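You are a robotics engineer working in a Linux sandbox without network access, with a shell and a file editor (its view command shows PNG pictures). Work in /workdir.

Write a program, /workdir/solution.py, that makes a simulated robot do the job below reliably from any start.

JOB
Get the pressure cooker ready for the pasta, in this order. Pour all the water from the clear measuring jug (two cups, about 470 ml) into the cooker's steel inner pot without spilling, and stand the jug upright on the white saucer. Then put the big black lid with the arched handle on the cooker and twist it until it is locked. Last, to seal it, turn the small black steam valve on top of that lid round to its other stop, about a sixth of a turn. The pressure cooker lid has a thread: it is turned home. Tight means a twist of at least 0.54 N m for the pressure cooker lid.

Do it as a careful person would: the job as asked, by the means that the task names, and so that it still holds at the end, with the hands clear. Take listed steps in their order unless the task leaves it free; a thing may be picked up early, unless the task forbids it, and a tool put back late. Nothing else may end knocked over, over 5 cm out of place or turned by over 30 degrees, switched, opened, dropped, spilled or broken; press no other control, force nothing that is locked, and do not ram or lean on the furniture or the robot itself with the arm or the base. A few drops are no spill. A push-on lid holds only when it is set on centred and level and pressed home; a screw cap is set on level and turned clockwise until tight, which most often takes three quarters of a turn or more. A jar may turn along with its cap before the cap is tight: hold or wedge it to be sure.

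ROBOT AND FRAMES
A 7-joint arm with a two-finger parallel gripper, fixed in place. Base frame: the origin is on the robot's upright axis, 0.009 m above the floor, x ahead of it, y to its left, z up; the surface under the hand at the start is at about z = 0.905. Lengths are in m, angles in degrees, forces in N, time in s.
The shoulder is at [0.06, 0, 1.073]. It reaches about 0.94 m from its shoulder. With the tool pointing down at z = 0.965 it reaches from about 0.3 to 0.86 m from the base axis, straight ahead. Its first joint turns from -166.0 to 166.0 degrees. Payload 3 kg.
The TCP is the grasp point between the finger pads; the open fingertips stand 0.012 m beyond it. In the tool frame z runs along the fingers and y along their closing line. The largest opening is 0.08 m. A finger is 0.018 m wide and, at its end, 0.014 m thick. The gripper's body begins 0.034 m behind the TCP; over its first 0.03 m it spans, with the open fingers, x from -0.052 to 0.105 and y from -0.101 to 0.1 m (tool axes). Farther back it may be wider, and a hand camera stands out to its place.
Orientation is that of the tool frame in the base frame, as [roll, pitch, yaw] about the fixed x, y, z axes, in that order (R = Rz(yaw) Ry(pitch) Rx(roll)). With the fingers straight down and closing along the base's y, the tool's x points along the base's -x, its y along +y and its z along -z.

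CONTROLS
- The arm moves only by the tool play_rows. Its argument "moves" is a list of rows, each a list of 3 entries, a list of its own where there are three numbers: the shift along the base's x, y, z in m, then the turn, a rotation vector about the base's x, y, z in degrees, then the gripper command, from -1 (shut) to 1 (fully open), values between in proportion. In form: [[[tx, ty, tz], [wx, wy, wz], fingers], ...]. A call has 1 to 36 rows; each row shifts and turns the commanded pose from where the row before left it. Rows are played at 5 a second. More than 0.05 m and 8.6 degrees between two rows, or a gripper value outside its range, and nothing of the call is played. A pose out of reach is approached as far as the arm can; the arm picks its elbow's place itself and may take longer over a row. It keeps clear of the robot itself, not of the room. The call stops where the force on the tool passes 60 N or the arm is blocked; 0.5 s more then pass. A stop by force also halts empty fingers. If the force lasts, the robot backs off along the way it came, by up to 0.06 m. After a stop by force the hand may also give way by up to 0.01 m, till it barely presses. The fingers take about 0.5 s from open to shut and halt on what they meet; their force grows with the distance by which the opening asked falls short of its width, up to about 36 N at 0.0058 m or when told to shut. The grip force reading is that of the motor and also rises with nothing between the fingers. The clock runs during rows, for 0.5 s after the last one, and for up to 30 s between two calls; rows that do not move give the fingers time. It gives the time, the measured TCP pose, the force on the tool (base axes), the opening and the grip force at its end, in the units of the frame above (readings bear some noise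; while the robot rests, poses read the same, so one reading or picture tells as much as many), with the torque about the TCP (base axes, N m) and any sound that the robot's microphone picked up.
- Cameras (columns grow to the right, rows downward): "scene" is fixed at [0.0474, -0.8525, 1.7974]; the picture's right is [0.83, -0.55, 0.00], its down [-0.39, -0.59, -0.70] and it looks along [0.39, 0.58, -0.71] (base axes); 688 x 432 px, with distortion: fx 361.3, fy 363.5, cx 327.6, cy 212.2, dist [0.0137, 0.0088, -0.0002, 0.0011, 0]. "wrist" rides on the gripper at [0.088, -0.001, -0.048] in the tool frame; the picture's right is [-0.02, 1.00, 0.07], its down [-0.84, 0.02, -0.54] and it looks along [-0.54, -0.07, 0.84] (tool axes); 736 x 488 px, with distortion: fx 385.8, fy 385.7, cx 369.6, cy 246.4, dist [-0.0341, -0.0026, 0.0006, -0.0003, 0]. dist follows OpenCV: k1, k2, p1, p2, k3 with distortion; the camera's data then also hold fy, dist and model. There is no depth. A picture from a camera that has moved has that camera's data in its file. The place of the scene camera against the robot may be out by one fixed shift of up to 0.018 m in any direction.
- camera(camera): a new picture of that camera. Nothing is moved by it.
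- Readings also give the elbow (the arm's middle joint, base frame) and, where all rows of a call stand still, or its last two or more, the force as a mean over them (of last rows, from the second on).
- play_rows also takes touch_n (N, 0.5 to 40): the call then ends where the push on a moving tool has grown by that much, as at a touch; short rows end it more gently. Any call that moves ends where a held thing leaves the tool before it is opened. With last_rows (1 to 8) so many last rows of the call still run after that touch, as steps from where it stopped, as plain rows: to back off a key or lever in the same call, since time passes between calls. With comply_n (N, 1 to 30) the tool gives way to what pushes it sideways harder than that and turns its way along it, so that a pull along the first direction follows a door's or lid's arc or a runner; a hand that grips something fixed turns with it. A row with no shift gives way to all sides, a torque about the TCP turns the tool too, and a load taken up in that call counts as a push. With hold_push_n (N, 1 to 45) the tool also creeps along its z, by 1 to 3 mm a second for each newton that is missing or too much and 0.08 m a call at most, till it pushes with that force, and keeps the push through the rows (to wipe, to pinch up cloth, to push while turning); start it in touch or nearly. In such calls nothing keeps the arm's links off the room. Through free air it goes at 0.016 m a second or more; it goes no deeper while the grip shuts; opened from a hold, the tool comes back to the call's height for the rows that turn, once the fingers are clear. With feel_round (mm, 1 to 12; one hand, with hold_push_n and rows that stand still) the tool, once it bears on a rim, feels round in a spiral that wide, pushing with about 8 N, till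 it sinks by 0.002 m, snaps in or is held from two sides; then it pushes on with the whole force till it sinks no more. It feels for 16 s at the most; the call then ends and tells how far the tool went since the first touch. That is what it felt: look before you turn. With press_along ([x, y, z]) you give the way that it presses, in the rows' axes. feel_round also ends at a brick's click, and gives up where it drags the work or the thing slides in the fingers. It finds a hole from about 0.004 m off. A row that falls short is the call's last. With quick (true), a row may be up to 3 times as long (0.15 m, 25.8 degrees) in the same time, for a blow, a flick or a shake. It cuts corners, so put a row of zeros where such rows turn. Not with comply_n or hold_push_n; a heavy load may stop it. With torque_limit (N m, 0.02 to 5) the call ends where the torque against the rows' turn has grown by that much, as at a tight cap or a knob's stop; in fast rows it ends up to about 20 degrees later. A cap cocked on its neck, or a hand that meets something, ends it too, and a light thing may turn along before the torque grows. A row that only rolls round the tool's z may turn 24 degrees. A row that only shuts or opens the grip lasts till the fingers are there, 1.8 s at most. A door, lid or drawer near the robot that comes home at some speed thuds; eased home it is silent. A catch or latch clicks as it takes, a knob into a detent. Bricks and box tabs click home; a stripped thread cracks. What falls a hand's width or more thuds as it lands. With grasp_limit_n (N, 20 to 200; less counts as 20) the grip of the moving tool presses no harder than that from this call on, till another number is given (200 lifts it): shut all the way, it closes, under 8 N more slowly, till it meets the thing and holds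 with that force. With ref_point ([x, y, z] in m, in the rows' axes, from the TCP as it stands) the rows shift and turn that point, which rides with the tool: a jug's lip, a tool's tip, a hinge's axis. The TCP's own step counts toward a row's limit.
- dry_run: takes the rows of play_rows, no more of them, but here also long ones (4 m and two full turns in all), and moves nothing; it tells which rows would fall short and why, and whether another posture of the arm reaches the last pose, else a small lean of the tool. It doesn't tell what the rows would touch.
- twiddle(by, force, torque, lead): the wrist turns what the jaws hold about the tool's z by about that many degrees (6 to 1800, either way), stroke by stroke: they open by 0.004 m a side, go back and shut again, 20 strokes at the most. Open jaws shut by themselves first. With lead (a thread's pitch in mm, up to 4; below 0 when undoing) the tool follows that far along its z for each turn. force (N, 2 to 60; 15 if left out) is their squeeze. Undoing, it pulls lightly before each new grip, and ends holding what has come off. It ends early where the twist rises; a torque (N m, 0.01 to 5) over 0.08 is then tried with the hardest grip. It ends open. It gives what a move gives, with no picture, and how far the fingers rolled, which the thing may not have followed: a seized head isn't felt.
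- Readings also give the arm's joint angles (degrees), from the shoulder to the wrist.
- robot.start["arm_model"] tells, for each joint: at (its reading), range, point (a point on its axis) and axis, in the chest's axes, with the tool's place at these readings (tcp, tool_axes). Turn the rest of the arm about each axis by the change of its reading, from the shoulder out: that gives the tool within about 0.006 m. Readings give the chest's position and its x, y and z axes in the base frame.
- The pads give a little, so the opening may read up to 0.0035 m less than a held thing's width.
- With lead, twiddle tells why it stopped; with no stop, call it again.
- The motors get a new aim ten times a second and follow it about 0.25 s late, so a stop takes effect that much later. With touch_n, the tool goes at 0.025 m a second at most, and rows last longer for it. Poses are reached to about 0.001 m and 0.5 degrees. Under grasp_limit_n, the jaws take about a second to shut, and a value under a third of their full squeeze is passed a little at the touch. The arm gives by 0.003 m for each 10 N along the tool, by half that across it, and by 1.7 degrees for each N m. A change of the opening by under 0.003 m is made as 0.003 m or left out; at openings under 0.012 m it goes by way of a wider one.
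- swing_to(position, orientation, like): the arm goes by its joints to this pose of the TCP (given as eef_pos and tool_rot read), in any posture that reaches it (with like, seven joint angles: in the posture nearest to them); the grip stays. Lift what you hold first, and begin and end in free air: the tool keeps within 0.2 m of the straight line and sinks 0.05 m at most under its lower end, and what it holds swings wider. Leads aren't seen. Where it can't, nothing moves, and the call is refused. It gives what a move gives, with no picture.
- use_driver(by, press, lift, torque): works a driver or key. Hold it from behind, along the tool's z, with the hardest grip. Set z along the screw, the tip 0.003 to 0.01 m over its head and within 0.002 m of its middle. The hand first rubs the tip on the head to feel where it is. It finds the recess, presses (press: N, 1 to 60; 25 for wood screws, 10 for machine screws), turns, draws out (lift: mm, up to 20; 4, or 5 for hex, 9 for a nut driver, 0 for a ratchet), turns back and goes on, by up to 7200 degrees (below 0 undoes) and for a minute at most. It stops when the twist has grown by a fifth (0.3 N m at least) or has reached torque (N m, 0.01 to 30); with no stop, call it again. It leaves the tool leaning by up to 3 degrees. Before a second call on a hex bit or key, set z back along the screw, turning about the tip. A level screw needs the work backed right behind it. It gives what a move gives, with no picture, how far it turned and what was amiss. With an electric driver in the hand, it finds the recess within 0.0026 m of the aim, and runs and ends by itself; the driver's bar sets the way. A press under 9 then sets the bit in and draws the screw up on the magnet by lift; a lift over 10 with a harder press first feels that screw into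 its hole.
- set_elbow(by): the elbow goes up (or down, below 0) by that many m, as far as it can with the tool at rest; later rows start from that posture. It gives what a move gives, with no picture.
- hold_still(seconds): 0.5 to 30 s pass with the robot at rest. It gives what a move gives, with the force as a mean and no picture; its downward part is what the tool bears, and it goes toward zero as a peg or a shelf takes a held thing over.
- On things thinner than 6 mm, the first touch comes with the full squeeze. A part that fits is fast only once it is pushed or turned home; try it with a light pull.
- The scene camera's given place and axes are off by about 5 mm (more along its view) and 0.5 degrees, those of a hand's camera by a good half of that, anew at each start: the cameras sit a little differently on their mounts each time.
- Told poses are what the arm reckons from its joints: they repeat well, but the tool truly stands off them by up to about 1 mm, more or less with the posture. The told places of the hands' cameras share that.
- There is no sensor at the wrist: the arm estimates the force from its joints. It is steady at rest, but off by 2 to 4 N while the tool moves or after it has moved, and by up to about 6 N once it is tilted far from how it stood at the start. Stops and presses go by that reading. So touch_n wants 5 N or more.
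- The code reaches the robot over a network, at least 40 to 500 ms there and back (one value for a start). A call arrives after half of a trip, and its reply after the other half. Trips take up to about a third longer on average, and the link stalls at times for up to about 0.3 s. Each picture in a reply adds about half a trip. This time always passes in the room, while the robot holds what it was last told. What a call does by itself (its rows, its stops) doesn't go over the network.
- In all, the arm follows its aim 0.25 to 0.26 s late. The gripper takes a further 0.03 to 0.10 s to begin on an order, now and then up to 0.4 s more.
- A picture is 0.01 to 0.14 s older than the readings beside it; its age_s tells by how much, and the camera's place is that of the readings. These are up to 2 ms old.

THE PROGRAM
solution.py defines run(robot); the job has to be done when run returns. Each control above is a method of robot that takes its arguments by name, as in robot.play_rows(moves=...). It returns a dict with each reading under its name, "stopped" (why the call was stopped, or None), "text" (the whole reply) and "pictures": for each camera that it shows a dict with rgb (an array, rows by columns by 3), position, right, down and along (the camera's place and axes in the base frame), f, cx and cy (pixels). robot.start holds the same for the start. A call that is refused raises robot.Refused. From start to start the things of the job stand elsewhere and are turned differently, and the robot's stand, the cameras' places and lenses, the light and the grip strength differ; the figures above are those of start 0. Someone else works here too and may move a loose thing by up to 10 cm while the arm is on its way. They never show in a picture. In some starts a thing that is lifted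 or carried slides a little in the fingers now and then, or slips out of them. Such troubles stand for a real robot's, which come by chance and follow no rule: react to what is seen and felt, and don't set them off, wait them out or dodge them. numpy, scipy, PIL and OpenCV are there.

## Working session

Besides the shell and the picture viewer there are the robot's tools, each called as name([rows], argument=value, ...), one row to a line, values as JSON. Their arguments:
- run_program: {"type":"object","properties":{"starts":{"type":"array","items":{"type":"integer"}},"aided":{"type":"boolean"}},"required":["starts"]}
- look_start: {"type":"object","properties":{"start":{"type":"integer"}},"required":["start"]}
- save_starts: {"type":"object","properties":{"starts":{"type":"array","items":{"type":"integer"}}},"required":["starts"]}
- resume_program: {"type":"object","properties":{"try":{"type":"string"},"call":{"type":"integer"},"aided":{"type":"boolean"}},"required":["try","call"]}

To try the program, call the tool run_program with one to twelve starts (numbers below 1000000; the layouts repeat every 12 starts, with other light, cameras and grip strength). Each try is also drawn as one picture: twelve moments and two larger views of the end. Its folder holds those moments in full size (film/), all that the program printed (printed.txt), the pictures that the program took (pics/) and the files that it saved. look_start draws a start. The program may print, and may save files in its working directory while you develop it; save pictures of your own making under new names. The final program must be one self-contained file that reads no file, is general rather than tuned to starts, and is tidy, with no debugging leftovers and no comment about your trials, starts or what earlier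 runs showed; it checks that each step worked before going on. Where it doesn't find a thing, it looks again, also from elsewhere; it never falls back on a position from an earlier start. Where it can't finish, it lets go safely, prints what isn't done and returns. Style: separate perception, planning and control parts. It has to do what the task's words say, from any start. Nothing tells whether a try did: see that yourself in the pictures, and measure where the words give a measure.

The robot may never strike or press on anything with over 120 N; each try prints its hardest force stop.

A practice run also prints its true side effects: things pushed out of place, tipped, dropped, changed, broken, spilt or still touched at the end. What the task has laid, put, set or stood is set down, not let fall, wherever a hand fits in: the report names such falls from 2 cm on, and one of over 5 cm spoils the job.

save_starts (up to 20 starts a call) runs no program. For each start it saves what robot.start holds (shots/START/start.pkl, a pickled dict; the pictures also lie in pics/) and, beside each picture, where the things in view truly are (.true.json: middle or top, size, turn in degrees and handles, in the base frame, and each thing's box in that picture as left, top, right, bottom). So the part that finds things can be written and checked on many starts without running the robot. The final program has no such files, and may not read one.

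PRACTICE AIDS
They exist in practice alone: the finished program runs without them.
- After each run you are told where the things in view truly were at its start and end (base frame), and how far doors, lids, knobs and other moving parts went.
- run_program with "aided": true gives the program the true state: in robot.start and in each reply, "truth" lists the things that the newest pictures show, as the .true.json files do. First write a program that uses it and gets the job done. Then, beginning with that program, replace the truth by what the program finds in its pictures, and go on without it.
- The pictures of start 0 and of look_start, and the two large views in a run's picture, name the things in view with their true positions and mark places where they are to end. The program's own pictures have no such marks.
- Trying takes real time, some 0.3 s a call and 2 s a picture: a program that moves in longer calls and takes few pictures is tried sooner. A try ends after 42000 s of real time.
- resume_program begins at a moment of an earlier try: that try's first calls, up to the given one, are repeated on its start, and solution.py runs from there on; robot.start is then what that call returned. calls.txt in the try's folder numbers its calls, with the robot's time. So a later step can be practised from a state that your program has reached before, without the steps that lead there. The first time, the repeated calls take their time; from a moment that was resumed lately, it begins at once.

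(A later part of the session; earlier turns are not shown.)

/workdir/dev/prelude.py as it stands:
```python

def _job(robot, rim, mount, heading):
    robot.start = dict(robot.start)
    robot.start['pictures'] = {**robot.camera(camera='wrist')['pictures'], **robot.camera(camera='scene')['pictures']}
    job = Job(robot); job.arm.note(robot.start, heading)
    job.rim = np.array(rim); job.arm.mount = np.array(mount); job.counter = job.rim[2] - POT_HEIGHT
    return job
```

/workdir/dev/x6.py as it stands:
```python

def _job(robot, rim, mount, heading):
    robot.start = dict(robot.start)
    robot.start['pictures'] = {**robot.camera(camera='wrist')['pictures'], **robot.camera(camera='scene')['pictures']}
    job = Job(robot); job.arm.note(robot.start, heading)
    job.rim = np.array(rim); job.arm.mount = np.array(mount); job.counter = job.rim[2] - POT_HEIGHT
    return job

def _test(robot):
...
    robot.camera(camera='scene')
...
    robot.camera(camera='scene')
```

```bash
cd /workdir && dev/last 2 250 | grep -v "^chest\|^joint\|^elbow\|jug"
```

```text
== /workdir/runs/027_start37
time: 181.1
eef_pos: [0.4844, 0.2891, 1.2342]
tool_rot: [-180.0, 21.2, 169.1]
force: [-4.0, -3.2, -9.9]
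moment: [0.36, -0.7, 0.05]
grip_width: 0.0319
grip_force: 48.8
stopped in row 24: the force on the tool changed by as much as was asked; the commanded pose now lies on the row's line, as far along as the tool got
1 camera scene
      TRUE pot [0.486, 0.289, 1.065] -39.0 0 [0.988, 1.142] [0.212, 0.212, 0.154]
      TRUE lid [0.485, 0.288, 1.186] -101.0 0 [1.132, 1.24] [0.282, 0.248, 0.108]
== /workdir/runs/028_start44
time: 236.8
eef_pos: [0.556, -0.211, 1.2418]
tool_rot: [179.9, 0.0, 69.5]
force: [2.1, -0.4, 15.3]
moment: [0.26, 0.07, 1.51]
grip_width: 0.0321
grip_force: 32.0
1 camera scene
      TRUE pot [0.558, -0.21, 1.077] -98.0 0 [0.999, 1.154] [0.212, 0.212, 0.154]
      TRUE lid [0.557, -0.21, 1.197] 160.0 0 [1.143, 1.251] [0.282, 0.248, 0.108]
```

```bash
cd /workdir && grep -n "def lid_grasps" -A4 src/e_planning.py && cat dev/prelude.py > dev/x6.py && cat >> dev/x6.py <<'E'

def _test(robot):
    Z = lambda f: [[0, 0, 0], [0, 0, 0], f]
    print(robot.play_rows(moves=[Z(0.6)] * 2)['text'][:600])
    robot.camera(camera='scene')
    robot.play_rows(moves=[[[0, 0, z], [0, 0, 0], 0.6] for z in (0.0133, 0.0267, 0.0267, 0.0133)])
    robot.camera(camera='scene')
E
dev/build dev/x6.py
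```

```text
163:def lid_grasps(lid):
164-    """The best first: a far lid is taken nearer than its middle, as leaning sinks the forearm onto the cooker."""
165-    grasps = [lid_grasp(lid, lean, nearer) for lean in (-12, -16, -21, -28) for nearer in np.arange(14) * 0.004]
166-    return [grasp for grasp in grasps if stretch(grasp) < ARM_REACH + 0.007]
167-
1272 solution.py
```

resume_program(try="024_start44", call=106, aided=true)

```text
start 44: the program ran to its end; ended at 241 s after 4 calls; force stops 0; side effects: none; picture: runs/029_start44/film.png
truly, at the start (base frame, m): measuring jug middle [0.251, -0.33, 0.994], turned -104.0 degrees; inner pot middle [0.554, -0.211, 1.077], turned -92.0 degrees; saucer middle [0.019, -0.397, 0.931], turned 43.0 degrees; pressure cooker middle [0.55, -0.211, 1.037], turned -92.0 degrees; steam valve middle [0.64, -0.638, 0.992], turned to 0.0 degrees (shut 0.0, open 60.0); open pasta box front flap middle [0.151, -0.599, 1.129], turned to 125.0 degrees (shut 0.0, open 185.0)
truly, at the end (base frame, m): measuring jug middle [0.028, -0.379, 1.005], turned 64.0 degrees; saucer middle [0.02, -0.397, 0.931], turned 41.0 degrees; pressure cooker middle [0.566, -0.214, 1.037], turned -99.0 degrees; steam valve middle [0.504, -0.233, 1.213], turned to 0.0 degrees (shut 0.0, open 60.0); pressure cooker lid middle [0.569, -0.215, 1.197], turned 159.0 degrees; minus key middle [0.459, -0.157, 1.086], slid to -0.0 (shut 0.0, open 0.002); plus key middle [0.446, -0.236, 1.086], slid to -0.0 (shut 0.0, open 0.002); saute key middle [0.446, -0.196, 1.052], slid to -0.0 (shut 0.0, open 0.002); pressure key middle [0.456, -0.163, 1.052], slid to -0.0 (shut 0.0, open 0.002); warm key middle [0.445, -0.229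, 1.052], slid to -0.0 (shut 0.0, open 0.002); stop key middle [0.451, -0.176, 1.026], slid to -0.0 (shut 0.0, open 0.002); start key middle [0.445, -0.215, 1.026], slid to -0.0 (shut 0.0, open 0.002); kettle lid middle [0.839, 0.003, 1.136], turned to -0.0 degrees (shut 0.0, open 82.0)
truly, parts that move: steam valve turns from 0 (shut) to 60 (open) degrees: 0 at the start, 0 to 0 on the way, 0 at the end; open pasta box front flap turns from 0 (shut) to 185 (open) degrees: 125 at the start, 125 to 125 on the way, 125 at the end; plus key slides from 0 (shut) to 2 (open) mm: -0 at the start, -0 to -0 on the way, -0 at the end; minus key slides from 0 (shut) to 2 (open) mm: -0 at the start, -0 to -0 on the way, -0 at the end; warm key slides from 0 (shut) to 2 (open) mm: -0 at the start, -0 to -0 on the way, -0 at the end; saute key slides from 0 (shut) to 2 (open) mm: -0 at the start, -0 to -0 on the way, -0 at the end; pressure key slides from 0 (shut) to 2 (open) mm: -0 at the start, -0 to -0 on the way, -0 at the end; start key slides from 0 (shut) to 2 (open) mm: -0 at the start, -0 to -0 on the way, -0 at the end
```

```bash
cd /workdir && dev/last 1 250 | grep -v "^chest\|^joint\|^elbow\|jug"
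```

```text
== /workdir/runs/029_start44
1 238.2 [ 0.5547 -0.21    1.2415] F [-2.3, 4.1, 13.7] M [-0.02, -0.34, 0.21] 0.0635 0.2 [-42  -4  18  98   1  85  89] 
time: 238.2
eef_pos: [0.5547, -0.21, 1.2415]
tool_rot: [179.7, 0.0, 67.3]
force: [-2.3, 4.1, 13.7]
mean force: [-2.04, 2.9, 13.64]
moment: [-0.02, -0.34, 0.21]
grip_width: 0.0635
grip_force: 0.2
2 camera scene
      TRUE lid [0.569, -0.215, 1.197] 159.0 0 [1.143, 1.251] [0.282, 0.248, 0.108]
3 240.4 [ 0.555  -0.2116  1.3128] F [0.6, -0.1, -1.4] M [0.07, -0.03, 0.01] 0.0641 0.0 [-41   0  18  83   0  98  90] 
4 camera scene
      TRUE lid [0.569, -0.215, 1.197] 159.0 0 [1.143, 1.251] [0.282, 0.248, 0.108]
```

```bash
cd /workdir && cat src/g_job.py
```

```text
# ------------------------------------------------------------------------------------- the job

ATTEMPTS = 5
SWIVELS = (0, 10, -10, 20, -20, 0)  # each new go at a step looks at things from another side
TIGHT = 1.1  # N m; twice the twist that the lid needs, as the torque reading is rough
LEAST_TWIST = 20.0  # a lid that stops before it has turned this far is cocked, not locked


class Job:
    """The job's steps, and what has been learnt about the place so far."""

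    def __init__(self, robot):
        self.arm = Arm(robot)
        self.counter = 0.91  # a first guess; measured along with the pot
        camera = View(robot.start["pictures"]["scene"]).camera
        self.middle_bearing = bearing(camera(UP * (self.counter + 0.07 - camera.origin[2]) / camera.axes[2, 2]))
        self.rim = self.saucer = None  # the middles of the pot's rim and of the saucer's foot
        self.water = WATER_LEVEL  # None once the jug is empty
        self.swivel = 0
        self.tracker = None
        self.lid = None  # its frame, while it is taken to be on the cooker
        self.seat_missed = False
        self.twisted = 0.0
        self.put_back = None  # takes the thing in the hand back to where it stood

    # Getting about and looking.

    def travel(self, pose, **pace):
        self.arm.move(route(self.arm.pose, pose, self.counter + TRAVEL_HEIGHT), **pace)

    def look_from(self, pose):
        self.travel(pose, roughly=True)
        return self.arm.picture()

    def look_at(self, target, side, elevation, distance):
        return self.look_from(viewpoint(self.arm.camera, target, side + self.swivel, elevation, distance))

    def search(self, name, find, height, least, offsets=(-30, 10, -65, 35)):
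        """Look over the counter from one place after another until a thing is recognised."""
        for offset in offsets:
            target = at_height(SHOULDER + toward(self.middle_bearing + offset) * 0.52, self.counter)
            sighting = find(self.look_at(target, 0, 66, 0.6), target + UP * height, 0.6)
            if sighting.score < least + 0.1:
                sighting = best_of([sighting, find(self.arm.scene_picture(), target + UP * height, 0.6)])
            if sighting.score > least:
                return sighting.frame.origin
        raise Setback(f"the {name} wasn't found")

    def let_go(self, opening, rise):
        self.arm.grip(opening)
        self.put_back = None
        self.arm.move([self.arm.pose.shifted(UP * rise)], roughly=True)

    def free_hand(self):
        """Put back what the hand holds, open it and draw it clear."""
        arm = self.arm
        if arm.holding and self.put_back:
            self.put_back()
        self.put_back = None
        arm.grip(max(arm.fingers, 0.5))
        if arm.pose.position[2] < self.counter + 0.4:
            arm.move(retreat(arm.pose, self.counter + TRAVEL_HEIGHT), roughly=True)

    # The cooker.

    def measure_cooker(self):
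        rim = self.search("cooker", lambda *where: find_pot(*where, 0.01), POT_HEIGHT, 0.6, (10, -30, 35, -65))
        views = [self.look_at(rim, *angle) for angle in ((65, 48, 0.33), (0, 75, 0.22), (-60, 52, 0.28))]
        pot, mount = calibrate_on_pot(views, find_pot(views[1], rim, 0.05, 0.01).frame.origin)
        if pot.score < 0.7:
            raise Setback("the views of the cooker don't agree")
        self.rim, self.arm.mount = pot.frame.origin, mount
        self.counter = self.rim[2] - POT_HEIGHT

    def check_cooker(self, view):
        """Measure the pot anew from a view of the hand camera."""
        pot = find_pot(view, self.rim, 0.14)
        if pot.score < 0.55:
            raise Setback("the cooker isn't to be seen where it stood")
        self.rim = pot.frame.origin

    # The jug.

    def locate_saucer(self):
        self.saucer = self.search("saucer", find_saucer, 0, 0.55)

    def measure_jug(self):
        def find(view, around, extent):
            return find_jug(view, around, extent, self.water)

        origin = self.search("jug", find, 0, 0.53)
        views = [self.look_at(origin + UP * 0.07, 0, 80, 0.33)]
        jug = find(views[0], origin, 0.14)
        views += [self.look_at(jug.frame.origin + UP * 0.07, side, 55, 0.33) for side in (55, -55)]
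        jug = orient_jug(views, jug.frame.origin, jug.water)
        if jug.score < 0.48:
            raise Setback("the views of the jug don't agree")
        return jug

    def take_jug(self):
        arm = self.arm
        jug = self.measure_jug()
        arm.fingers = 0.0
        grasp = arm.first_in_reach(jug_grasps(jug.frame), self.counter + TRAVEL_HEIGHT)
        close_up = fit_jug([self.look_from(grasp.shifted(UP * 0.05))], jug.frame, jug.water)
        if close_up.score < 0.3 or span(close_up.frame.origin - jug.frame.origin) > 0.003:
            raise Setback("the jug has been moved")
        arm.move([grasp], 0.005, touch_n=10)
        if arm.pose.position[2] > grasp.position[2] + 0.004:
            raise Setback("the hand met something on its way to the jug's handle")
        arm.grip(SHUT)
        view = arm.picture()
        held = fit_jug([view], jug.frame, jug.water)
        if not 0.007 < arm.width < 0.016 or held.score < 0.3:
            raise Setback("the fingers missed the jug's handle")
        self.tracker = JugTracker(view, held.frame, arm.tool)
        tilt = carrying_tilt(arm.reading["grip_force"]) if self.water else 0.0
        path = jug_lift_off(self.tracker.in_hand(), held.frame, grasp.heading, tilt)
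        self.put_back = lambda: self.put_jug_back(held.frame.origin)
        arm.move([*path, path[-1].shifted(UP * 0.03)], 0.004, 3)
        arm.move([path[-1].shifted(UP * 0.15), within_reach(path[-1].shifted(UP * CARRY_HEIGHT))], 0.008)

    def put_jug_back(self, place):
        """Land the jug on the front of its foot, then level it."""
        arm = self.arm
        heading = standing_heading(self.tracker.in_hand(), place)
        standing = Frame.upright(place, heading + 180)

        def landing():
            self.tracker.update(arm.picture(), arm.tool)
            return jug_lift_off(self.tracker.in_hand(), standing, heading, max(self.jug_tilt(), 0))[::-1]

        if self.jug_tilt() > 25:
            arm.move(pouring_path(self.tracker.in_hand(), self.rim, self.jug_tilt(), 15), 0.02, 4)
        above = landing()[0].shifted(UP * 0.03)
        arm.move(route(arm.pose, above, above.position[2] - 0.03 + CARRY_HEIGHT), 0.02, 5)
        arm.move(landing(), 0.004, 2, touch_n=25)

    def follow_jug(self):
        """Take a picture and learn from it how the jug now sits in the fingers."""
        for _ in range(3):
            view = self.arm.picture()
            if self.arm.holding and self.tracker.update(view, self.arm.tool):
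                return view
            self.arm.move([replace(self.arm.pose, heading=self.arm.pose.heading - 10)], turn_step=3)
        raise Setback("the jug isn't to be seen in the hand")

    def jug_tilt(self):
        top = (self.arm.tool @ self.tracker.in_hand()).axes[:, 2]
        return np.degrees(np.arctan2(top @ toward(self.arm.pose.heading), top[2]))

    def bring_jug_to_pot(self):
        """Measure the pot from beyond it, where the hand camera faces it; the fixed camera tells if it stays put."""
        arm = self.arm
        for _ in range(ATTEMPTS):
            self.follow_jug()
            heading = pouring_heading(self.rim)
            beyond = at_height(self.rim + toward(heading) * 0.22, self.counter + CARRY_HEIGHT + 0.02)
            pose = within_reach(jug_over(self.tracker.in_hand(), beyond, heading, self.jug_tilt()))
            arm.move(route(arm.pose, pose, pose.position[2] - 0.02), 0.02, 5, roughly=True)
            self.check_cooker(self.follow_jug())
            before = find_pot(arm.scene_picture(), self.rim, 0.05)
            arm.move(pouring_path(self.tracker.in_hand(), self.rim, self.jug_tilt(), self.jug_tilt()), 0.02)
            after = find_pot(arm.scene_picture(), self.rim, 0.15)
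            if min(before.score, after.score) < 0.55 or span(after.frame.origin - before.frame.origin) < 0.01:
                return
            self.rim = self.rim + at_height(after.frame.origin - before.frame.origin, 0)
        raise Setback("the cooker doesn't stay put")

    def pour(self):
        arm = self.arm
        self.take_jug()
        self.bring_jug_to_pot()
        in_hand = self.tracker.in_hand
        self.follow_jug()
        arm.move(pouring_path(in_hand(), self.rim, self.jug_tilt(), 40), 0.01, 3)
        arm.move(pouring_path(in_hand(), self.rim, 40, POUR_TILT), 0.01, 1.2)
        for further in (0, 6, 12):
            arm.move(pouring_path(in_hand(), self.rim, self.jug_tilt(), POUR_TILT + further), 0.01, 1.2)
            arm.wait(2)
            view = self.follow_jug()
            if self.jug_tilt() > POUR_TILT - 5 and support(view, FOOT_EDGES.placed(arm.tool @ in_hand()), 4) > 0.45:
                self.water = None
                break
        arm.move(pouring_path(in_hand(), self.rim, self.jug_tilt(), 0), 0.02, 4)
        if self.water:
            raise Setback("the jug doesn't look empty")

    def hover_over_saucer(self, height, beyond):
        """Hold the jug over the saucer, as seen through the jug's clear bottom."""
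        for _ in range(ATTEMPTS):
            heading = standing_heading(self.tracker.in_hand(), self.saucer)
            pose = jug_over(self.tracker.in_hand(), self.saucer + UP * height + toward(heading) * beyond, heading, 0)
            self.arm.move(route(self.arm.pose, pose, pose.position[2] - height + CARRY_HEIGHT), 0.03, 7)
            saucer = find_saucer(self.follow_jug(), self.saucer, 0.15)
            if saucer.score < 0.5:
                saucer = find_saucer(self.arm.scene_picture(), self.saucer, 0.3)
            elif span(saucer.frame.origin - self.saucer) < 0.015:
                self.saucer = saucer.frame.origin
                return
            if saucer.score > 0.5:
                self.saucer = saucer.frame.origin
        raise Setback("the saucer isn't to be seen")

    def stand_jug_on_saucer(self):
        arm = self.arm
        if not arm.holding:
            self.locate_saucer()
            self.take_jug()
        self.follow_jug()
        self.hover_over_saucer(CARRY_HEIGHT, 0.1)
        self.hover_over_saucer(0.045, 0.0)
        rest = jug_over(self.tracker.in_hand(), self.saucer + UP * SAUCER_SEAT, arm.pose.heading, 0)
        arm.move([rest.shifted(UP * 0.02)], 0.005, 2)
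        arm.move([rest.shifted(-UP * 0.004)], 0.002, touch_n=6)
        if arm.pose.position[2] > rest.position[2] + 0.003:
            arm.move([rest], 0.002, touch_n=8)
        self.let_go(0.0, 0.17)
        arm.fingers = OPEN
        view = self.look_at(self.saucer + UP * 0.05, 100, 70, 0.33)
        saucer = find_saucer(view, self.saucer, 0.15).frame.origin
        jug = find_jug(view, saucer + UP * SAUCER_SEAT, 0.05, None)
        if jug.score < 0.45 or span(jug.frame.origin - saucer) > 0.008:
            raise Setback("the jug doesn't stand in the middle of the saucer")

    # The lid and its valve.

    def measure_lid(self, origin):
        views = []
        for side, short, height, heading in ((-6, 0.18, 0.30, 205), (0, 0.15, 0.27, 165)):
            direction, distance = bearing(origin), min(span(origin - SHOULDER), 0.84)
            position = at_height(SHOULDER + toward(direction + side) * (distance - short), self.counter + height)
            pose = Pose(position, direction + heading + self.swivel, -5)
            self.arm.move(route(self.arm.pose, pose, position[2]), roughly=True)
            views.append(self.arm.picture())
        lid = best_of(fit_lid(views, find_lid(view, origin, 0.15).frame) for view in views)
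        if lid.score < 0.5:
            raise Setback("the views of the lid don't agree")
        return orient_lid(views, lid.frame)

    def grip_lid(self, grasp):
        """Close on the lid's handle from just above it."""
        self.arm.move([grasp], 0.005, touch_n=10)
        if self.arm.pose.position[2] > grasp.position[2] + 0.008:
            raise Setback("the hand met something on its way to the lid's handle")
        self.arm.grip(SHUT)
        if not 0.026 < self.arm.width < 0.038:
            raise Setback("the fingers missed the lid's handle")

    def take_lid(self):
        """Lift the lid off the counter; gives its frame in the tool's."""
        arm = self.arm
        arm.fingers = OPEN
        origin = self.search("lid", find_lid, 0, 0.5)
        self.check_cooker(self.look_at(self.rim, 0, 70, 0.26))
        arm.raise_elbow()
        lid = self.measure_lid(origin)
        arm.raise_elbow()
        arm.fingers = 0.6
        grasp = arm.first_in_reach(lid_grasps(lid), self.counter)
        arm.move([grasp.shifted(-grasp.frame.axes[:, 2] * 0.06)])
        arm.raise_elbow()
        close_up = fit_lid([arm.picture()], lid)
        if close_up.score < 0.27 or span(close_up.frame.origin - lid.origin) > 0.004:
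            raise Setback("the lid has been moved")
        self.grip_lid(grasp)
        in_hand = arm.tool.inverse() @ lid
        self.put_back = lambda: self.put_lid_back(grasp)
        arm.move(lid_lift(grasp), 0.012)
        return in_hand

    def put_lid_back(self, grasp):
        *descent, above = lid_lift(grasp)
        self.lid = None
        self.arm.move(route(self.arm.pose, above, above.position[2]), 0.02, 5)
        self.arm.raise_elbow()
        self.arm.move([*descent[::-1], grasp], 0.005, touch_n=18)

    def lower_lid(self, in_hand, heading):
        """Bring the held lid over the pot, lower it into its seat and let go."""
        arm = self.arm
        seat = holding_pose(in_hand, np.zeros(3), self.rim + UP * LID_SEAT, heading)
        self.lid, self.twisted = seat.frame @ in_hand, 0.0
        arm.move([seat.shifted(UP * 0.04)], 0.02)
        arm.move([seat.shifted(-UP * 0.008)], 0.002, touch_n=14)
        if arm.pose.position[2] > seat.position[2] + 0.003:
            arm.feel_for_seat()
        if arm.pose.position[2] > seat.position[2] + 0.004 and self.put_back and not self.seat_missed:
            self.seat_missed = True
            raise Setback("the lid doesn't go into its seat; the cooker may have been moved")
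        self.let_go(0.6, 0.03)

    def inspect_lid(self):
        """Look at the lid on the cooker; tells whether it sits in its seat."""
        seat = self.rim + UP * LID_SEAT
        for swivel in (0, 20):
            view = self.look_from(Pose(seat + UP * 0.21, lid_grasp(self.lid).heading + swivel))
            lid = find_lid(view, seat, 0.05, 0.005)
            if lid.score > (0.35 if swivel else 0.5):
                self.lid = orient_lid([view], lid.frame)
                return span(self.lid.origin - seat) < 0.005 and self.lid.origin[2] < seat[2] + 0.0035
        self.lid = None
        raise Setback("the lid isn't to be seen on the cooker")

    def grip_lid_on_cooker(self):
        grasp = lid_grasp(self.lid)
        self.travel(grasp.shifted(UP * 0.04))
        self.grip_lid(grasp)

    def reseat_lid(self):
        """Lift the gripped lid off the cooker and set it on anew."""
        in_hand = self.arm.tool.inverse() @ self.lid
        self.arm.move([self.arm.pose.shifted(UP * 0.025)], 0.005)
        self.lower_lid(in_hand, self.arm.pose.heading)

    def put_lid_on(self):
        if self.lid is None:
            in_hand = self.take_lid()
            self.lower_lid(in_hand, seating_heading(in_hand, self.rim))
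        for _ in range(3):
            if self.inspect_lid():
                return
            self.grip_lid_on_cooker()
            self.reseat_lid()
        raise Setback("the lid doesn't sit in its seat")

    def twist_lid(self, angle, **limits):
        """Turn the gripped lid clockwise; tells whether the torque limit ended it."""
        before = self.arm.pose
        stopped = self.arm.move([replace(before, heading=before.heading - angle)], turn_step=1.4, **limits)
        turned = before.heading - self.arm.pose.heading
        self.lid, self.twisted = Frame.upright(self.lid.origin, self.lid.yaw - turned), self.twisted + turned
        return stopped

    def lock_lid(self):
        """Twist the lid till it is tight. If the cooker turns along first, pressing on the lid holds it."""
        arm = self.arm
        self.grip_lid_on_cooker()
        slack = arm.reading["moment"][2]
        tight = self.twist_lid(max(40 - self.twisted, 5), torque_limit=TIGHT)
        for _ in range(4):
            if tight or self.twisted > 58:
                break
            tight = self.twist_lid(5, torque_limit=TIGHT, hold_push_n=15)
            tight = tight or arm.reading["moment"][2] - slack > TIGHT + 0.2
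        if not tight:
            raise Setback("the lid doesn't get tight")
        if self.twisted < LEAST_TWIST:
            self.twist_lid(-self.twisted - 3, torque_limit=2 * TIGHT)
            self.reseat_lid()
            raise Setback("the lid jammed in its thread")
        self.let_go(0.6, 0.08)

    def inspect_valve(self):
        for swivel in (0, 20):
            pose = valve_pose(Frame.upright(self.lid(VALVE_PIVOT), self.lid.yaw), swivel, 0.16)
            self.arm.move([self.arm.pose.at_height(pose.position[2]), pose])
            view = self.arm.picture()
            lid = fit_lid([view], self.lid, 0.002).frame
            valve, angle = find_valve(view, lid)
            if valve.score > 0.4:
                self.lid = lid
                return valve.frame, angle
        raise Setback("the valve isn't to be seen")

    def turn_valve(self):
        """Push the lever round, then by what is seen to be left: pushed past its stop it would undo the lid."""
        arm = self.arm
        arm.fingers = SHUT
        valve, angle = self.inspect_valve()
        sweep, pushes = VALVE_TRAVEL + 2, 0
        while angle < VALVE_TRAVEL - 2:
            pushes += 1
            if pushes > 3:
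                raise Setback("the valve doesn't get to its stop")
            arm.move([valve_pose(valve, angle - 3, height) for height in (0.16, 0.11)])
            if arm.move([valve_pose(valve, angle - 3, 0.078)], 0.004, touch_n=8):
                raise Setback("the fingers met something on their way to the valve")
            arm.move([valve_pose(valve, a, 0.078) for a in np.linspace(angle - 3, sweep, 16)], 0.002, 2.2)
            arm.move([valve_pose(valve, sweep - 12, 0.078)], 0.004, 4)
            angle = self.inspect_valve()[1]
            sweep += min(VALVE_TRAVEL - angle, 8) + 0.5

    def withdraw(self):
        pose = self.arm.pose
        self.arm.move([pose.shifted(UP * 0.04 - toward(bearing(pose.position)) * 0.08)], roughly=True)

    def attempt(self, step):
        """Carry out a step, freeing the hand and beginning anew after a setback; gives the last one, or None."""
        setbacks, trouble = (Setback, self.arm.robot.Refused), None
        for swivel in SWIVELS:
            self.swivel = swivel
            try:
                if trouble:
                    self.free_hand()
                self.arm.raise_elbow()
                return step()
            except setbacks as setback:
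                trouble = str(setback)
                print(f"Setback: {trouble}.")
        with suppress(*setbacks):
            self.free_hand()
        return trouble


def run(robot):
    job = Job(robot)
    steps = [("find the cooker", job.measure_cooker), ("find the saucer", job.locate_saucer),
             ("pour the water into the pot", job.pour), ("stand the jug on the saucer", job.stand_jug_on_saucer),
             ("put the lid on", job.put_lid_on), ("twist the lid tight", job.lock_lid),
             ("turn the steam valve", job.turn_valve), ("take the hand away", job.withdraw)]
    for index, (name, step) in enumerate(steps):
        trouble = job.attempt(step)
        if trouble:
            print(f"Gave up: {trouble}. Not done: {'; '.join(name for name, _ in steps[index:])}.")
            return
        print(f"Done: {name}.")
```

```bash
cd /workdir && cat src/e_planning.py src/f_control.py; cat dev/build dev/prelude.py dev/x6.py
```

```text
# ------------------------------------------------------------------------------------ planning

TRAVEL_HEIGHT = 0.29  # over the counter; clear of all that stands on it
CARRY_HEIGHT = 0.265  # the same for the underside of a carried thing
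POUR_TILT = 105.0
ARM_FOLD, ARM_REACH = 0.235, 0.705  # the least and the most from the shoulder to the wrist
WRIST_BEHIND, WRIST_ASIDE = 0.207, 0.088  # the wrist's place against the TCP and the tool's axis


@dataclass(frozen=True)
class Pose:
    """A pose of the tool with its closing line level.

    The heading is the azimuth of the camera's side of the hand. It isn't wrapped, as the wrist
    can't turn on for ever. A positive lean swings the fingertips toward that side.
    """
    position: np.ndarray
    heading: float
    lean: float = 0.0

    @property
    def frame(self):
        return Frame(self.position, turn(z=self.heading) @ turn(y=-self.lean) @ np.diag([1.0, -1.0, -1.0]))

    def shifted(self, shift):
        return replace(self, position=self.position + shift)

    def at_height(self, z):
        return replace(self, position=at_height(self.position, z))

    def blend(self, other, share):
        return Pose(self.position + share * (other.position - self.position),
                    self.heading + share * (other.heading - self.heading),
                    self.lean + share * (other.lean - self.lean))


def stretch(pose):
    """How far the wrist is from the shoulder in a pose."""
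    axis = pose.frame.axes[:, 2]
    wrist = pose.position - axis * WRIST_BEHIND - SHOULDER
    return np.hypot(wrist @ axis, np.linalg.norm(np.cross(wrist, axis)) - WRIST_ASIDE)


def within_reach(pose):
    """The pose, drawn toward the shoulder as far as the arm's length demands."""
    while stretch(pose) > ARM_REACH and span(pose.position - SHOULDER) > 0.3:
        pose = pose.shifted(-toward(bearing(pose.position)) * 0.004)
    return pose


def arc(start, end):
    """A path that swings round the shoulder instead of cutting past it."""
    path = []
    for share in np.linspace(0, 1, 9)[1:]:
        pose = start.blend(end, share)
        radius = (1 - share) * span(start.position - SHOULDER) + share * span(end.position - SHOULDER)
        position = at_height(SHOULDER + toward(bearing(pose.position)) * radius, pose.position[2])
        path.append(replace(pose, position=position))
    return path


def route(start, end, height):
    """A path that goes across no lower than `height`."""
    above_start, above_end = (pose.at_height(max(pose.position[2], height)) for pose in (start, end))
    return [*map(within_reach, [above_start, *arc(above_start, above_end)]), end]


def retreat(pose, height):
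    """A way up from among the things that also unfolds a tightly folded arm and draws in a stretched one."""
    outward = toward(bearing(pose.position))
    if stretch(pose) < ARM_FOLD:
        pose = replace(pose, lean=pose.lean - 12 * toward(pose.heading) @ outward)
    clear = pose.at_height(max(pose.position[2] + 0.06, height))
    beyond = max(span(pose.position - SHOULDER) - 0.7, 0)
    return [pose.shifted(UP * 0.04), within_reach(clear.shifted(-outward * beyond))]


def paced(path, step, turn_step, longest=32):
    """Cut a path into pieces of evenly spaced poses, each piece starting and ending gently."""
    costs = np.array([max(np.linalg.norm(b.position - a.position) / step,
                          np.hypot(b.heading - a.heading, b.lean - a.lean) / turn_step, 1e-6)
                      for a, b in zip(path, path[1:])])
    marks = np.append(0, np.cumsum(costs))
    count = int(np.ceil(marks[-1] / longest))
    length = marks[-1] / count
    speeds = np.concatenate([[1 / 3, 2 / 3], np.ones(max(int(np.ceil(length)) - 2, 0)), [2 / 3, 1 / 3]])
    for piece in range(count):
        places = (piece + np.cumsum(speeds) / speeds.sum()) * length
        legs = np.minimum(np.searchsorted(marks, places, "right"), len(costs)) - 1
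        yield [path[leg].blend(path[leg + 1], (place - marks[leg]) / costs[leg]) for leg, place in zip(legs, places)]


def viewpoint(camera, target, side, elevation, distance):
    """The pose from which the hand camera looks at `target`, turned by `side` from the arm's own direction."""
    axis = camera.axes[:, 2]
    pose = Pose(target, bearing(target) + 180 + side, elevation - np.degrees(np.arctan2(axis[2], -axis[0])))
    return within_reach(pose.shifted(-pose.frame.axes @ camera(UP * distance)))


def holding_pose(in_hand, anchor, place, heading, tilt=0.0):
    """The pose that puts the point `anchor` of a held thing at `place`, tipped toward the heading."""
    top = in_hand.axes[:, 2]
    pose = Pose(place, heading, np.degrees(np.arctan2(top[0], -top[2])) - tilt)
    return pose.shifted(-pose.frame.axes @ in_hand(anchor))


def jug_grasps(jug):
    """Grasps on the upright part of the handle with the camera over the jug, the best first."""
    position = jug([0.0945, 0, 0.113])
    heading = wrap(jug.yaw + 180, bearing(position) + 45)
    grasps = [Pose(position, heading, lean) for lean in (4, 0, -4, -8, -12)]
    return sorted(grasps, key=lambda grasp: max(ARM_FOLD - stretch(grasp), 0))


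def carrying_tilt(grip_force):
    """A weak grip can't hold the full jug level; tipped, the jug hangs more nearly under it."""
    return float(np.clip(0.8 * (72 - grip_force), 4, 25))


def jug_lift_off(in_hand, jug, heading, tilt):
    """Poses that tip the standing jug over the front of its foot."""
    toe = np.array([-JUG_FOOT, 0, 0])
    return [holding_pose(in_hand, toe, jug(toe) + UP * 0.001, heading, t) for t in np.linspace(0, tilt, 6)]


def jug_over(in_hand, place, heading, tilt):
    """The pose that holds the jug's lowest point at the height of `place`, and its foot's middle over it."""
    return holding_pose(in_hand, np.zeros(3), place + UP * JUG_FOOT * np.sin(np.radians(tilt)), heading, tilt)


def standing_heading(in_hand, place):
    """The heading for setting the jug down: its handle as nearly toward the robot as the arm can fold."""
    for heading in bearing(place) + np.arange(340, 270, -15):
        if stretch(jug_over(in_hand, place, heading, 0)) > ARM_FOLD + 0.01:
            break
    return heading


def pouring_heading(rim):
    """Across the arm, so that pouring is a roll of the wrist."""
    return bearing(rim) + 280


def pouring_path(in_hand, rim, first_tilt, last_tilt):
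    """Poses that keep the lip just short of the pot's middle, and the jug just clear of the cooker."""
    heading = pouring_heading(rim)
    lip = np.array([-jug_radius(JUG_HEIGHT), 0, JUG_HEIGHT])
    wall = jug_wall(np.arange(0, 360, 10), np.linspace(0, JUG_HEIGHT, 30))
    path = []
    for tilt in np.linspace(first_tilt, last_tilt, int(abs(last_tilt - first_tilt) / 4) + 2):
        short = np.interp(tilt, [55, 95], [0.05, 0.03])
        pose = holding_pose(in_hand, lip, rim - toward(heading) * short, heading, tilt)
        points = (pose.frame @ in_hand)(wall)
        path.append(pose.shifted(UP * (rim[2] + 0.03 - points[span(points - rim) < COOKER_RADIUS, 2].min())))
    return path


def lid_grasp(lid, lean=0.0, nearer=0.0):
    heading = wrap(lid.yaw - 90, bearing(lid.origin) + 90, 180)
    return Pose(lid.origin + UP * (arch_top(nearer) - 0.0065) + toward(heading) * nearer, heading, lean)


def lid_grasps(lid):
    """The best first: a far lid is taken nearer than its middle, as leaning sinks the forearm onto the cooker."""
    grasps = [lid_grasp(lid, lean, nearer) for lean in (-12, -16, -21, -28) for nearer in np.arange(14) * 0.004]
    return [grasp for grasp in grasps if stretch(grasp) < ARM_REACH + 0.007]


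def lid_lift(grasp):
    """Up and back toward the robot, which keeps the wrist from under anything that hangs over the counter."""
    back = -toward(bearing(grasp.position))
    return [within_reach(grasp.shifted(UP * up + back * away)) for up, away in ((0.05, 0.01), (0.1, 0.04), (0.27, 0.1))]


def seating_heading(in_hand, rim):
    """The heading that leaves the valve on the robot's side of the handle once the lid is twisted shut."""
    return bearing(rim) + (135 if in_hand(VALVE_PIVOT)[1] < 0 else 255)


def valve_pose(valve, angle, height):
    """The shut fingers just behind the valve's lever when that is at `angle`."""
    heading = wrap(valve.yaw, bearing(valve.origin) + 30) + angle
    return Pose(Frame.upright(valve.origin, heading)([-0.019, -0.03, height]), heading, -8)


# ------------------------------------------------------------------------------------- control

SHUT, OPEN = -1.0, 1.0


class Setback(Exception):
    """A step didn't work out."""


class Arm:
    """Moves the tool along paths of poses and keeps the latest readings."""

    def __init__(self, robot):
        self.robot = robot
        self.fingers = OPEN
        self.mount = np.zeros(6)
        self.note(robot.start, bearing(np.array(robot.start["eef_pos"])) + 225)
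        self.camera = self.tool.inverse() @ View(robot.start["pictures"]["wrist"]).camera

    def note(self, reading, near_heading=None):
        near_heading = self.pose.heading if near_heading is None else near_heading
        axes = Rotation.from_euler("xyz", reading["tool_rot"], degrees=True).as_matrix()
        heading = wrap(azimuth(axes[:, 1]) + 90, near_heading - 180)
        self.reading = reading
        self.tool = Frame(np.array(reading["eef_pos"], float), axes)
        self.pose = Pose(self.tool.origin, heading, np.degrees(np.arctan2(axes[:, 2] @ toward(heading), -axes[2, 2])))

    @property
    def width(self):
        return self.reading["grip_width"]

    @property
    def holding(self):
        return self.fingers == SHUT and self.width > 0.003

    def rows(self, poses):
        frames = [self.tool] + [pose.frame for pose in poses]
        return [[(b.origin - a.origin).tolist(),
                 Rotation.from_matrix(b.axes @ a.axes.T).as_rotvec(degrees=True).tolist(), self.fingers]
                for a, b in zip(frames, frames[1:])]

    def still_rows(self, count):
        return [[[0, 0, 0], [0, 0, 0], self.fingers]] * count

    def move(self, path, step=0.04, turn_step=8.0, roughly=False, **limits):
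        """Follow a path. Tells whether a touch or torque limit ended it; any other stop is a Setback."""
        for piece in paced([self.pose, *path], step, turn_step):
            self.note(self.robot.play_rows(moves=self.rows(piece), **limits), piece[len(piece) // 2].heading)
            stop = self.reading["stopped"]
            if stop and limits and "asked" in stop:
                return True
            if stop:
                raise Setback(stop.rstrip("."))
            end, leeway = piece[-1], 0.006 if "out of reach" in self.reading["text"] else 0.025
            if np.linalg.norm(self.pose.position - end.position) > leeway or abs(self.pose.heading - end.heading) > 6:
                if roughly:
                    break
                raise Setback("a pose was out of reach")
        return False

    def first_in_reach(self, poses, height):
        """The first of some poses that the arm can get to by way of that height."""
        for pose in poses:
            if "short" not in self.robot.dry_run(moves=self.rows(route(self.pose, pose, height)))["text"]:
                return pose
        raise Setback("it is out of reach")

    def grip(self, fingers):
        self.fingers = fingers
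        self.note(self.robot.play_rows(moves=self.still_rows(2)))

    def raise_elbow(self):
        """The elbow drifts sideways and down as the wrist turns, which would bring the forearm down on things."""
        self.note(self.robot.set_elbow(by=0.3))

    def wait(self, seconds):
        self.note(self.robot.hold_still(seconds=seconds))

    def feel_for_seat(self):
        self.note(self.robot.play_rows(moves=self.still_rows(4), hold_push_n=8, feel_round=10, press_along=[0, 0, -1]))

    def picture(self):
        return View(self.robot.camera(camera="wrist")["pictures"]["wrist"], self.mount)

    def scene_picture(self):
        return View(self.robot.camera(camera="scene")["pictures"]["scene"])


#!/bin/bash
# dev/build [final | extra.py]
cd /workdir; cat src/[a-g]_*.py > solution.py
if [ "$1" != final ]; then cat dev/trace.py $1 >> solution.py; fi
python3 -c "import solution" && wc -l solution.py

def _job(robot, rim, mount, heading):
    robot.start = dict(robot.start)
    robot.start['pictures'] = {**robot.camera(camera='wrist')['pictures'], **robot.camera(camera='scene')['pictures']}
    job = Job(robot); job.arm.note(robot.start, heading)
    job.rim = np.array(rim); job.arm.mount = np.array(mount); job.counter = job.rim[2] - POT_HEIGHT
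    return job

def _job(robot, rim, mount, heading):
    robot.start = dict(robot.start)
    robot.start['pictures'] = {**robot.camera(camera='wrist')['pictures'], **robot.camera(camera='scene')['pictures']}
    job = Job(robot); job.arm.note(robot.start, heading)
    job.rim = np.array(rim); job.arm.mount = np.array(mount); job.counter = job.rim[2] - POT_HEIGHT
    return job

def _test(robot):
    Z = lambda f: [[0, 0, 0], [0, 0, 0], f]
    print(robot.play_rows(moves=[Z(0.6)] * 2)['text'][:600])
    robot.camera(camera='scene')
    robot.play_rows(moves=[[[0, 0, z], [0, 0, 0], 0.6] for z in (0.0133, 0.0267, 0.0267, 0.0133)])
    robot.camera(camera='scene')
```

```bash
cd /workdir && ls; ls -d */*02[4-9]* 2>/dev/null | head -40; cat dev/trace.py; cat dev/last; cat dev/summ
```

```text
dev
pics
runs
shots
solution.py
src
start0
runs/024_start37
runs/024_start38
runs/024_start39
runs/024_start40
runs/024_start41
runs/024_start42
runs/024_start43
runs/024_start44
runs/024_start45
runs/024_start46
runs/024_start47
runs/024_start48
runs/025_start37
runs/025_start40
runs/025_start44
runs/025_start47
runs/026_start44
runs/027_start37
runs/028_start44
runs/029_start44


# ---- development tracing (not part of the final program)
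import sys as _sys, pickle as _pickle, traceback as _tb
np.set_printoptions(precision=4, suppress=True, linewidth=200)
_depth = [0]
def _fmt(r):
    if isinstance(r, Sighting): return f"{r.frame.origin} yaw {r.frame.yaw:.1f} score {r.score:.2f}" + (f" water {r.water:.4f}" if r.water else "")
    if isinstance(r, Frame): return f"{r.origin} yaw {r.yaw:.1f}"
    if isinstance(r, tuple): return " ; ".join(_fmt(x) for x in r)
    return str(np.round(r, 4))
def _wrap(name):
    f = globals()[name]
    def g(*a, **k):
        _depth[0] += 1
        try: r = f(*a, **k)
        finally: _depth[0] -= 1
        if not _depth[0]: print("  ", name, _fmt(r))
        return r
    globals()[name] = g
for _n in "find_pot calibrate_on_pot find_saucer find_jug orient_jug fit_jug find_lid fit_lid orient_lid find_valve support".split(): _wrap(_n)
_upd = JugTracker.update
def _update(self, view, tool):
    r = _upd(self, view, tool); print("   track", r, (self.slip * [1, 1, 1000, 1000]).round(1), round(1 - (self.mismatch(view, tool, self.images(view)[1.5], self.patterns[1.5], [self.slip])[0] ** 2).sum() / 2, 2)); return r
JugTracker.update = _update
class _Robot:
    def __init__(s, r): s.r = r; s.start = r.start; s.Refused = r.Refused; s.n = 0
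    def __getattr__(s, name):
        def call(**k):
            o = getattr(s.r, name)(**k); s.n += 1
            who = [f.name for f in _tb.extract_stack() if f.name in Job.__dict__][-1:]
            if name == 'camera':
                print(s.n, 'camera', k['camera'])
                for u in o.get('truth') or []:
                    if u['name'] in ('pressure cooker lid', 'inner pot', 'measuring jug'): print('      TRUE', u['name'][-3:], u['centre'], u.get('yaw'), u.get('tilt'), u.get('foot_top_z'), u.get('size'))
            elif name == 'dry_run': print(s.n, 'dry', o['text'][:150].replace('\n', ' '))
            else: print(s.n, o['time'], *who, np.round(o['eef_pos'], 4), 'F', o['force'], 'M', o['moment'], o['grip_width'], o['grip_force'], np.round(o['joint angles']).astype(int), {a[:18]: str(b)[:60] for a, b in o.items() if a.startswith(('stopped in', 'out of', 'heard', 'the tool went'))} or '')
            return o
        return call
_run = run
def run(robot):
    try: (globals().get('_test') or _run)(_Robot(robot))
    except Exception: print(_tb.format_exc())
    finally: print(' ' * 4000)
#!/bin/bash
for d in $(ls -d /workdir/runs/* | tail -${1:-1}); do echo "== $d"; cut -c1-${2:-220} $d/printed.txt | grep -v '^ *$'; done
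#!/usr/bin/env python3
import sys,glob,re,os
pref=sys.argv[1]
for d in sorted(glob.glob(f'/workdir/runs/{pref}*'), key=lambda x:int(x.split('start')[-1])):
    out=[]; grip=None
    for l in open(d+'/printed.txt'):
        l=l.strip()
        m=re.match(r'(\w+) \[.*score ([\d.-]+)(.*)',l)
        if m:
            n=m.group(1).replace('find_','').replace('calibrate_on_pot','cal').replace('orient_','o').replace('fit_','f')
            if n=='valve': out.append(f"valve{m.group(2)[1:]}@{float(m.group(3).split(';')[1]):.0f}")
            else: out.append(n[:4]+m.group(2).replace('0.','.').replace('1.00','1'))
        elif l.startswith('track'):
            t=re.sub(r'\s+',' ',l); last_track=t
            if 'False' in l: out.append('TRACKFAIL')
        elif l.startswith('support'): out.append('sup'+l.split()[1][:4]+' '+last_track[11:])
        elif l.startswith(('Setback','Gave','Traceback')) or 'Error' in l: out.append('\n  !!'+l[:150]+'\n')
        elif l.startswith('Done'): out.append('|')
        else:
            m=re.match(r'(\d+) [\d.]+ (\w+) .* M (\[.*?\]) ([\d.]+) ([\d.]+) \[.*?\] ?(.*)',l)
            if m:
                if m.group(2)=='take_jug' and float(m.group(5))>10 and grip is None: grip=m.group(5)
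                x=m.group(6)
                if 'heard' in x: out.append(f"<{m.group(1)}:{re.search(r'heard.: .([^}]*).',x).group(1)[:-1]}>")
                if 'torque' in x: out.append('<tq>')
                if 'the tool went' in x: out.append('<FEEL>')
    print(os.path.basename(d),'grip',grip,' '.join(out))
```

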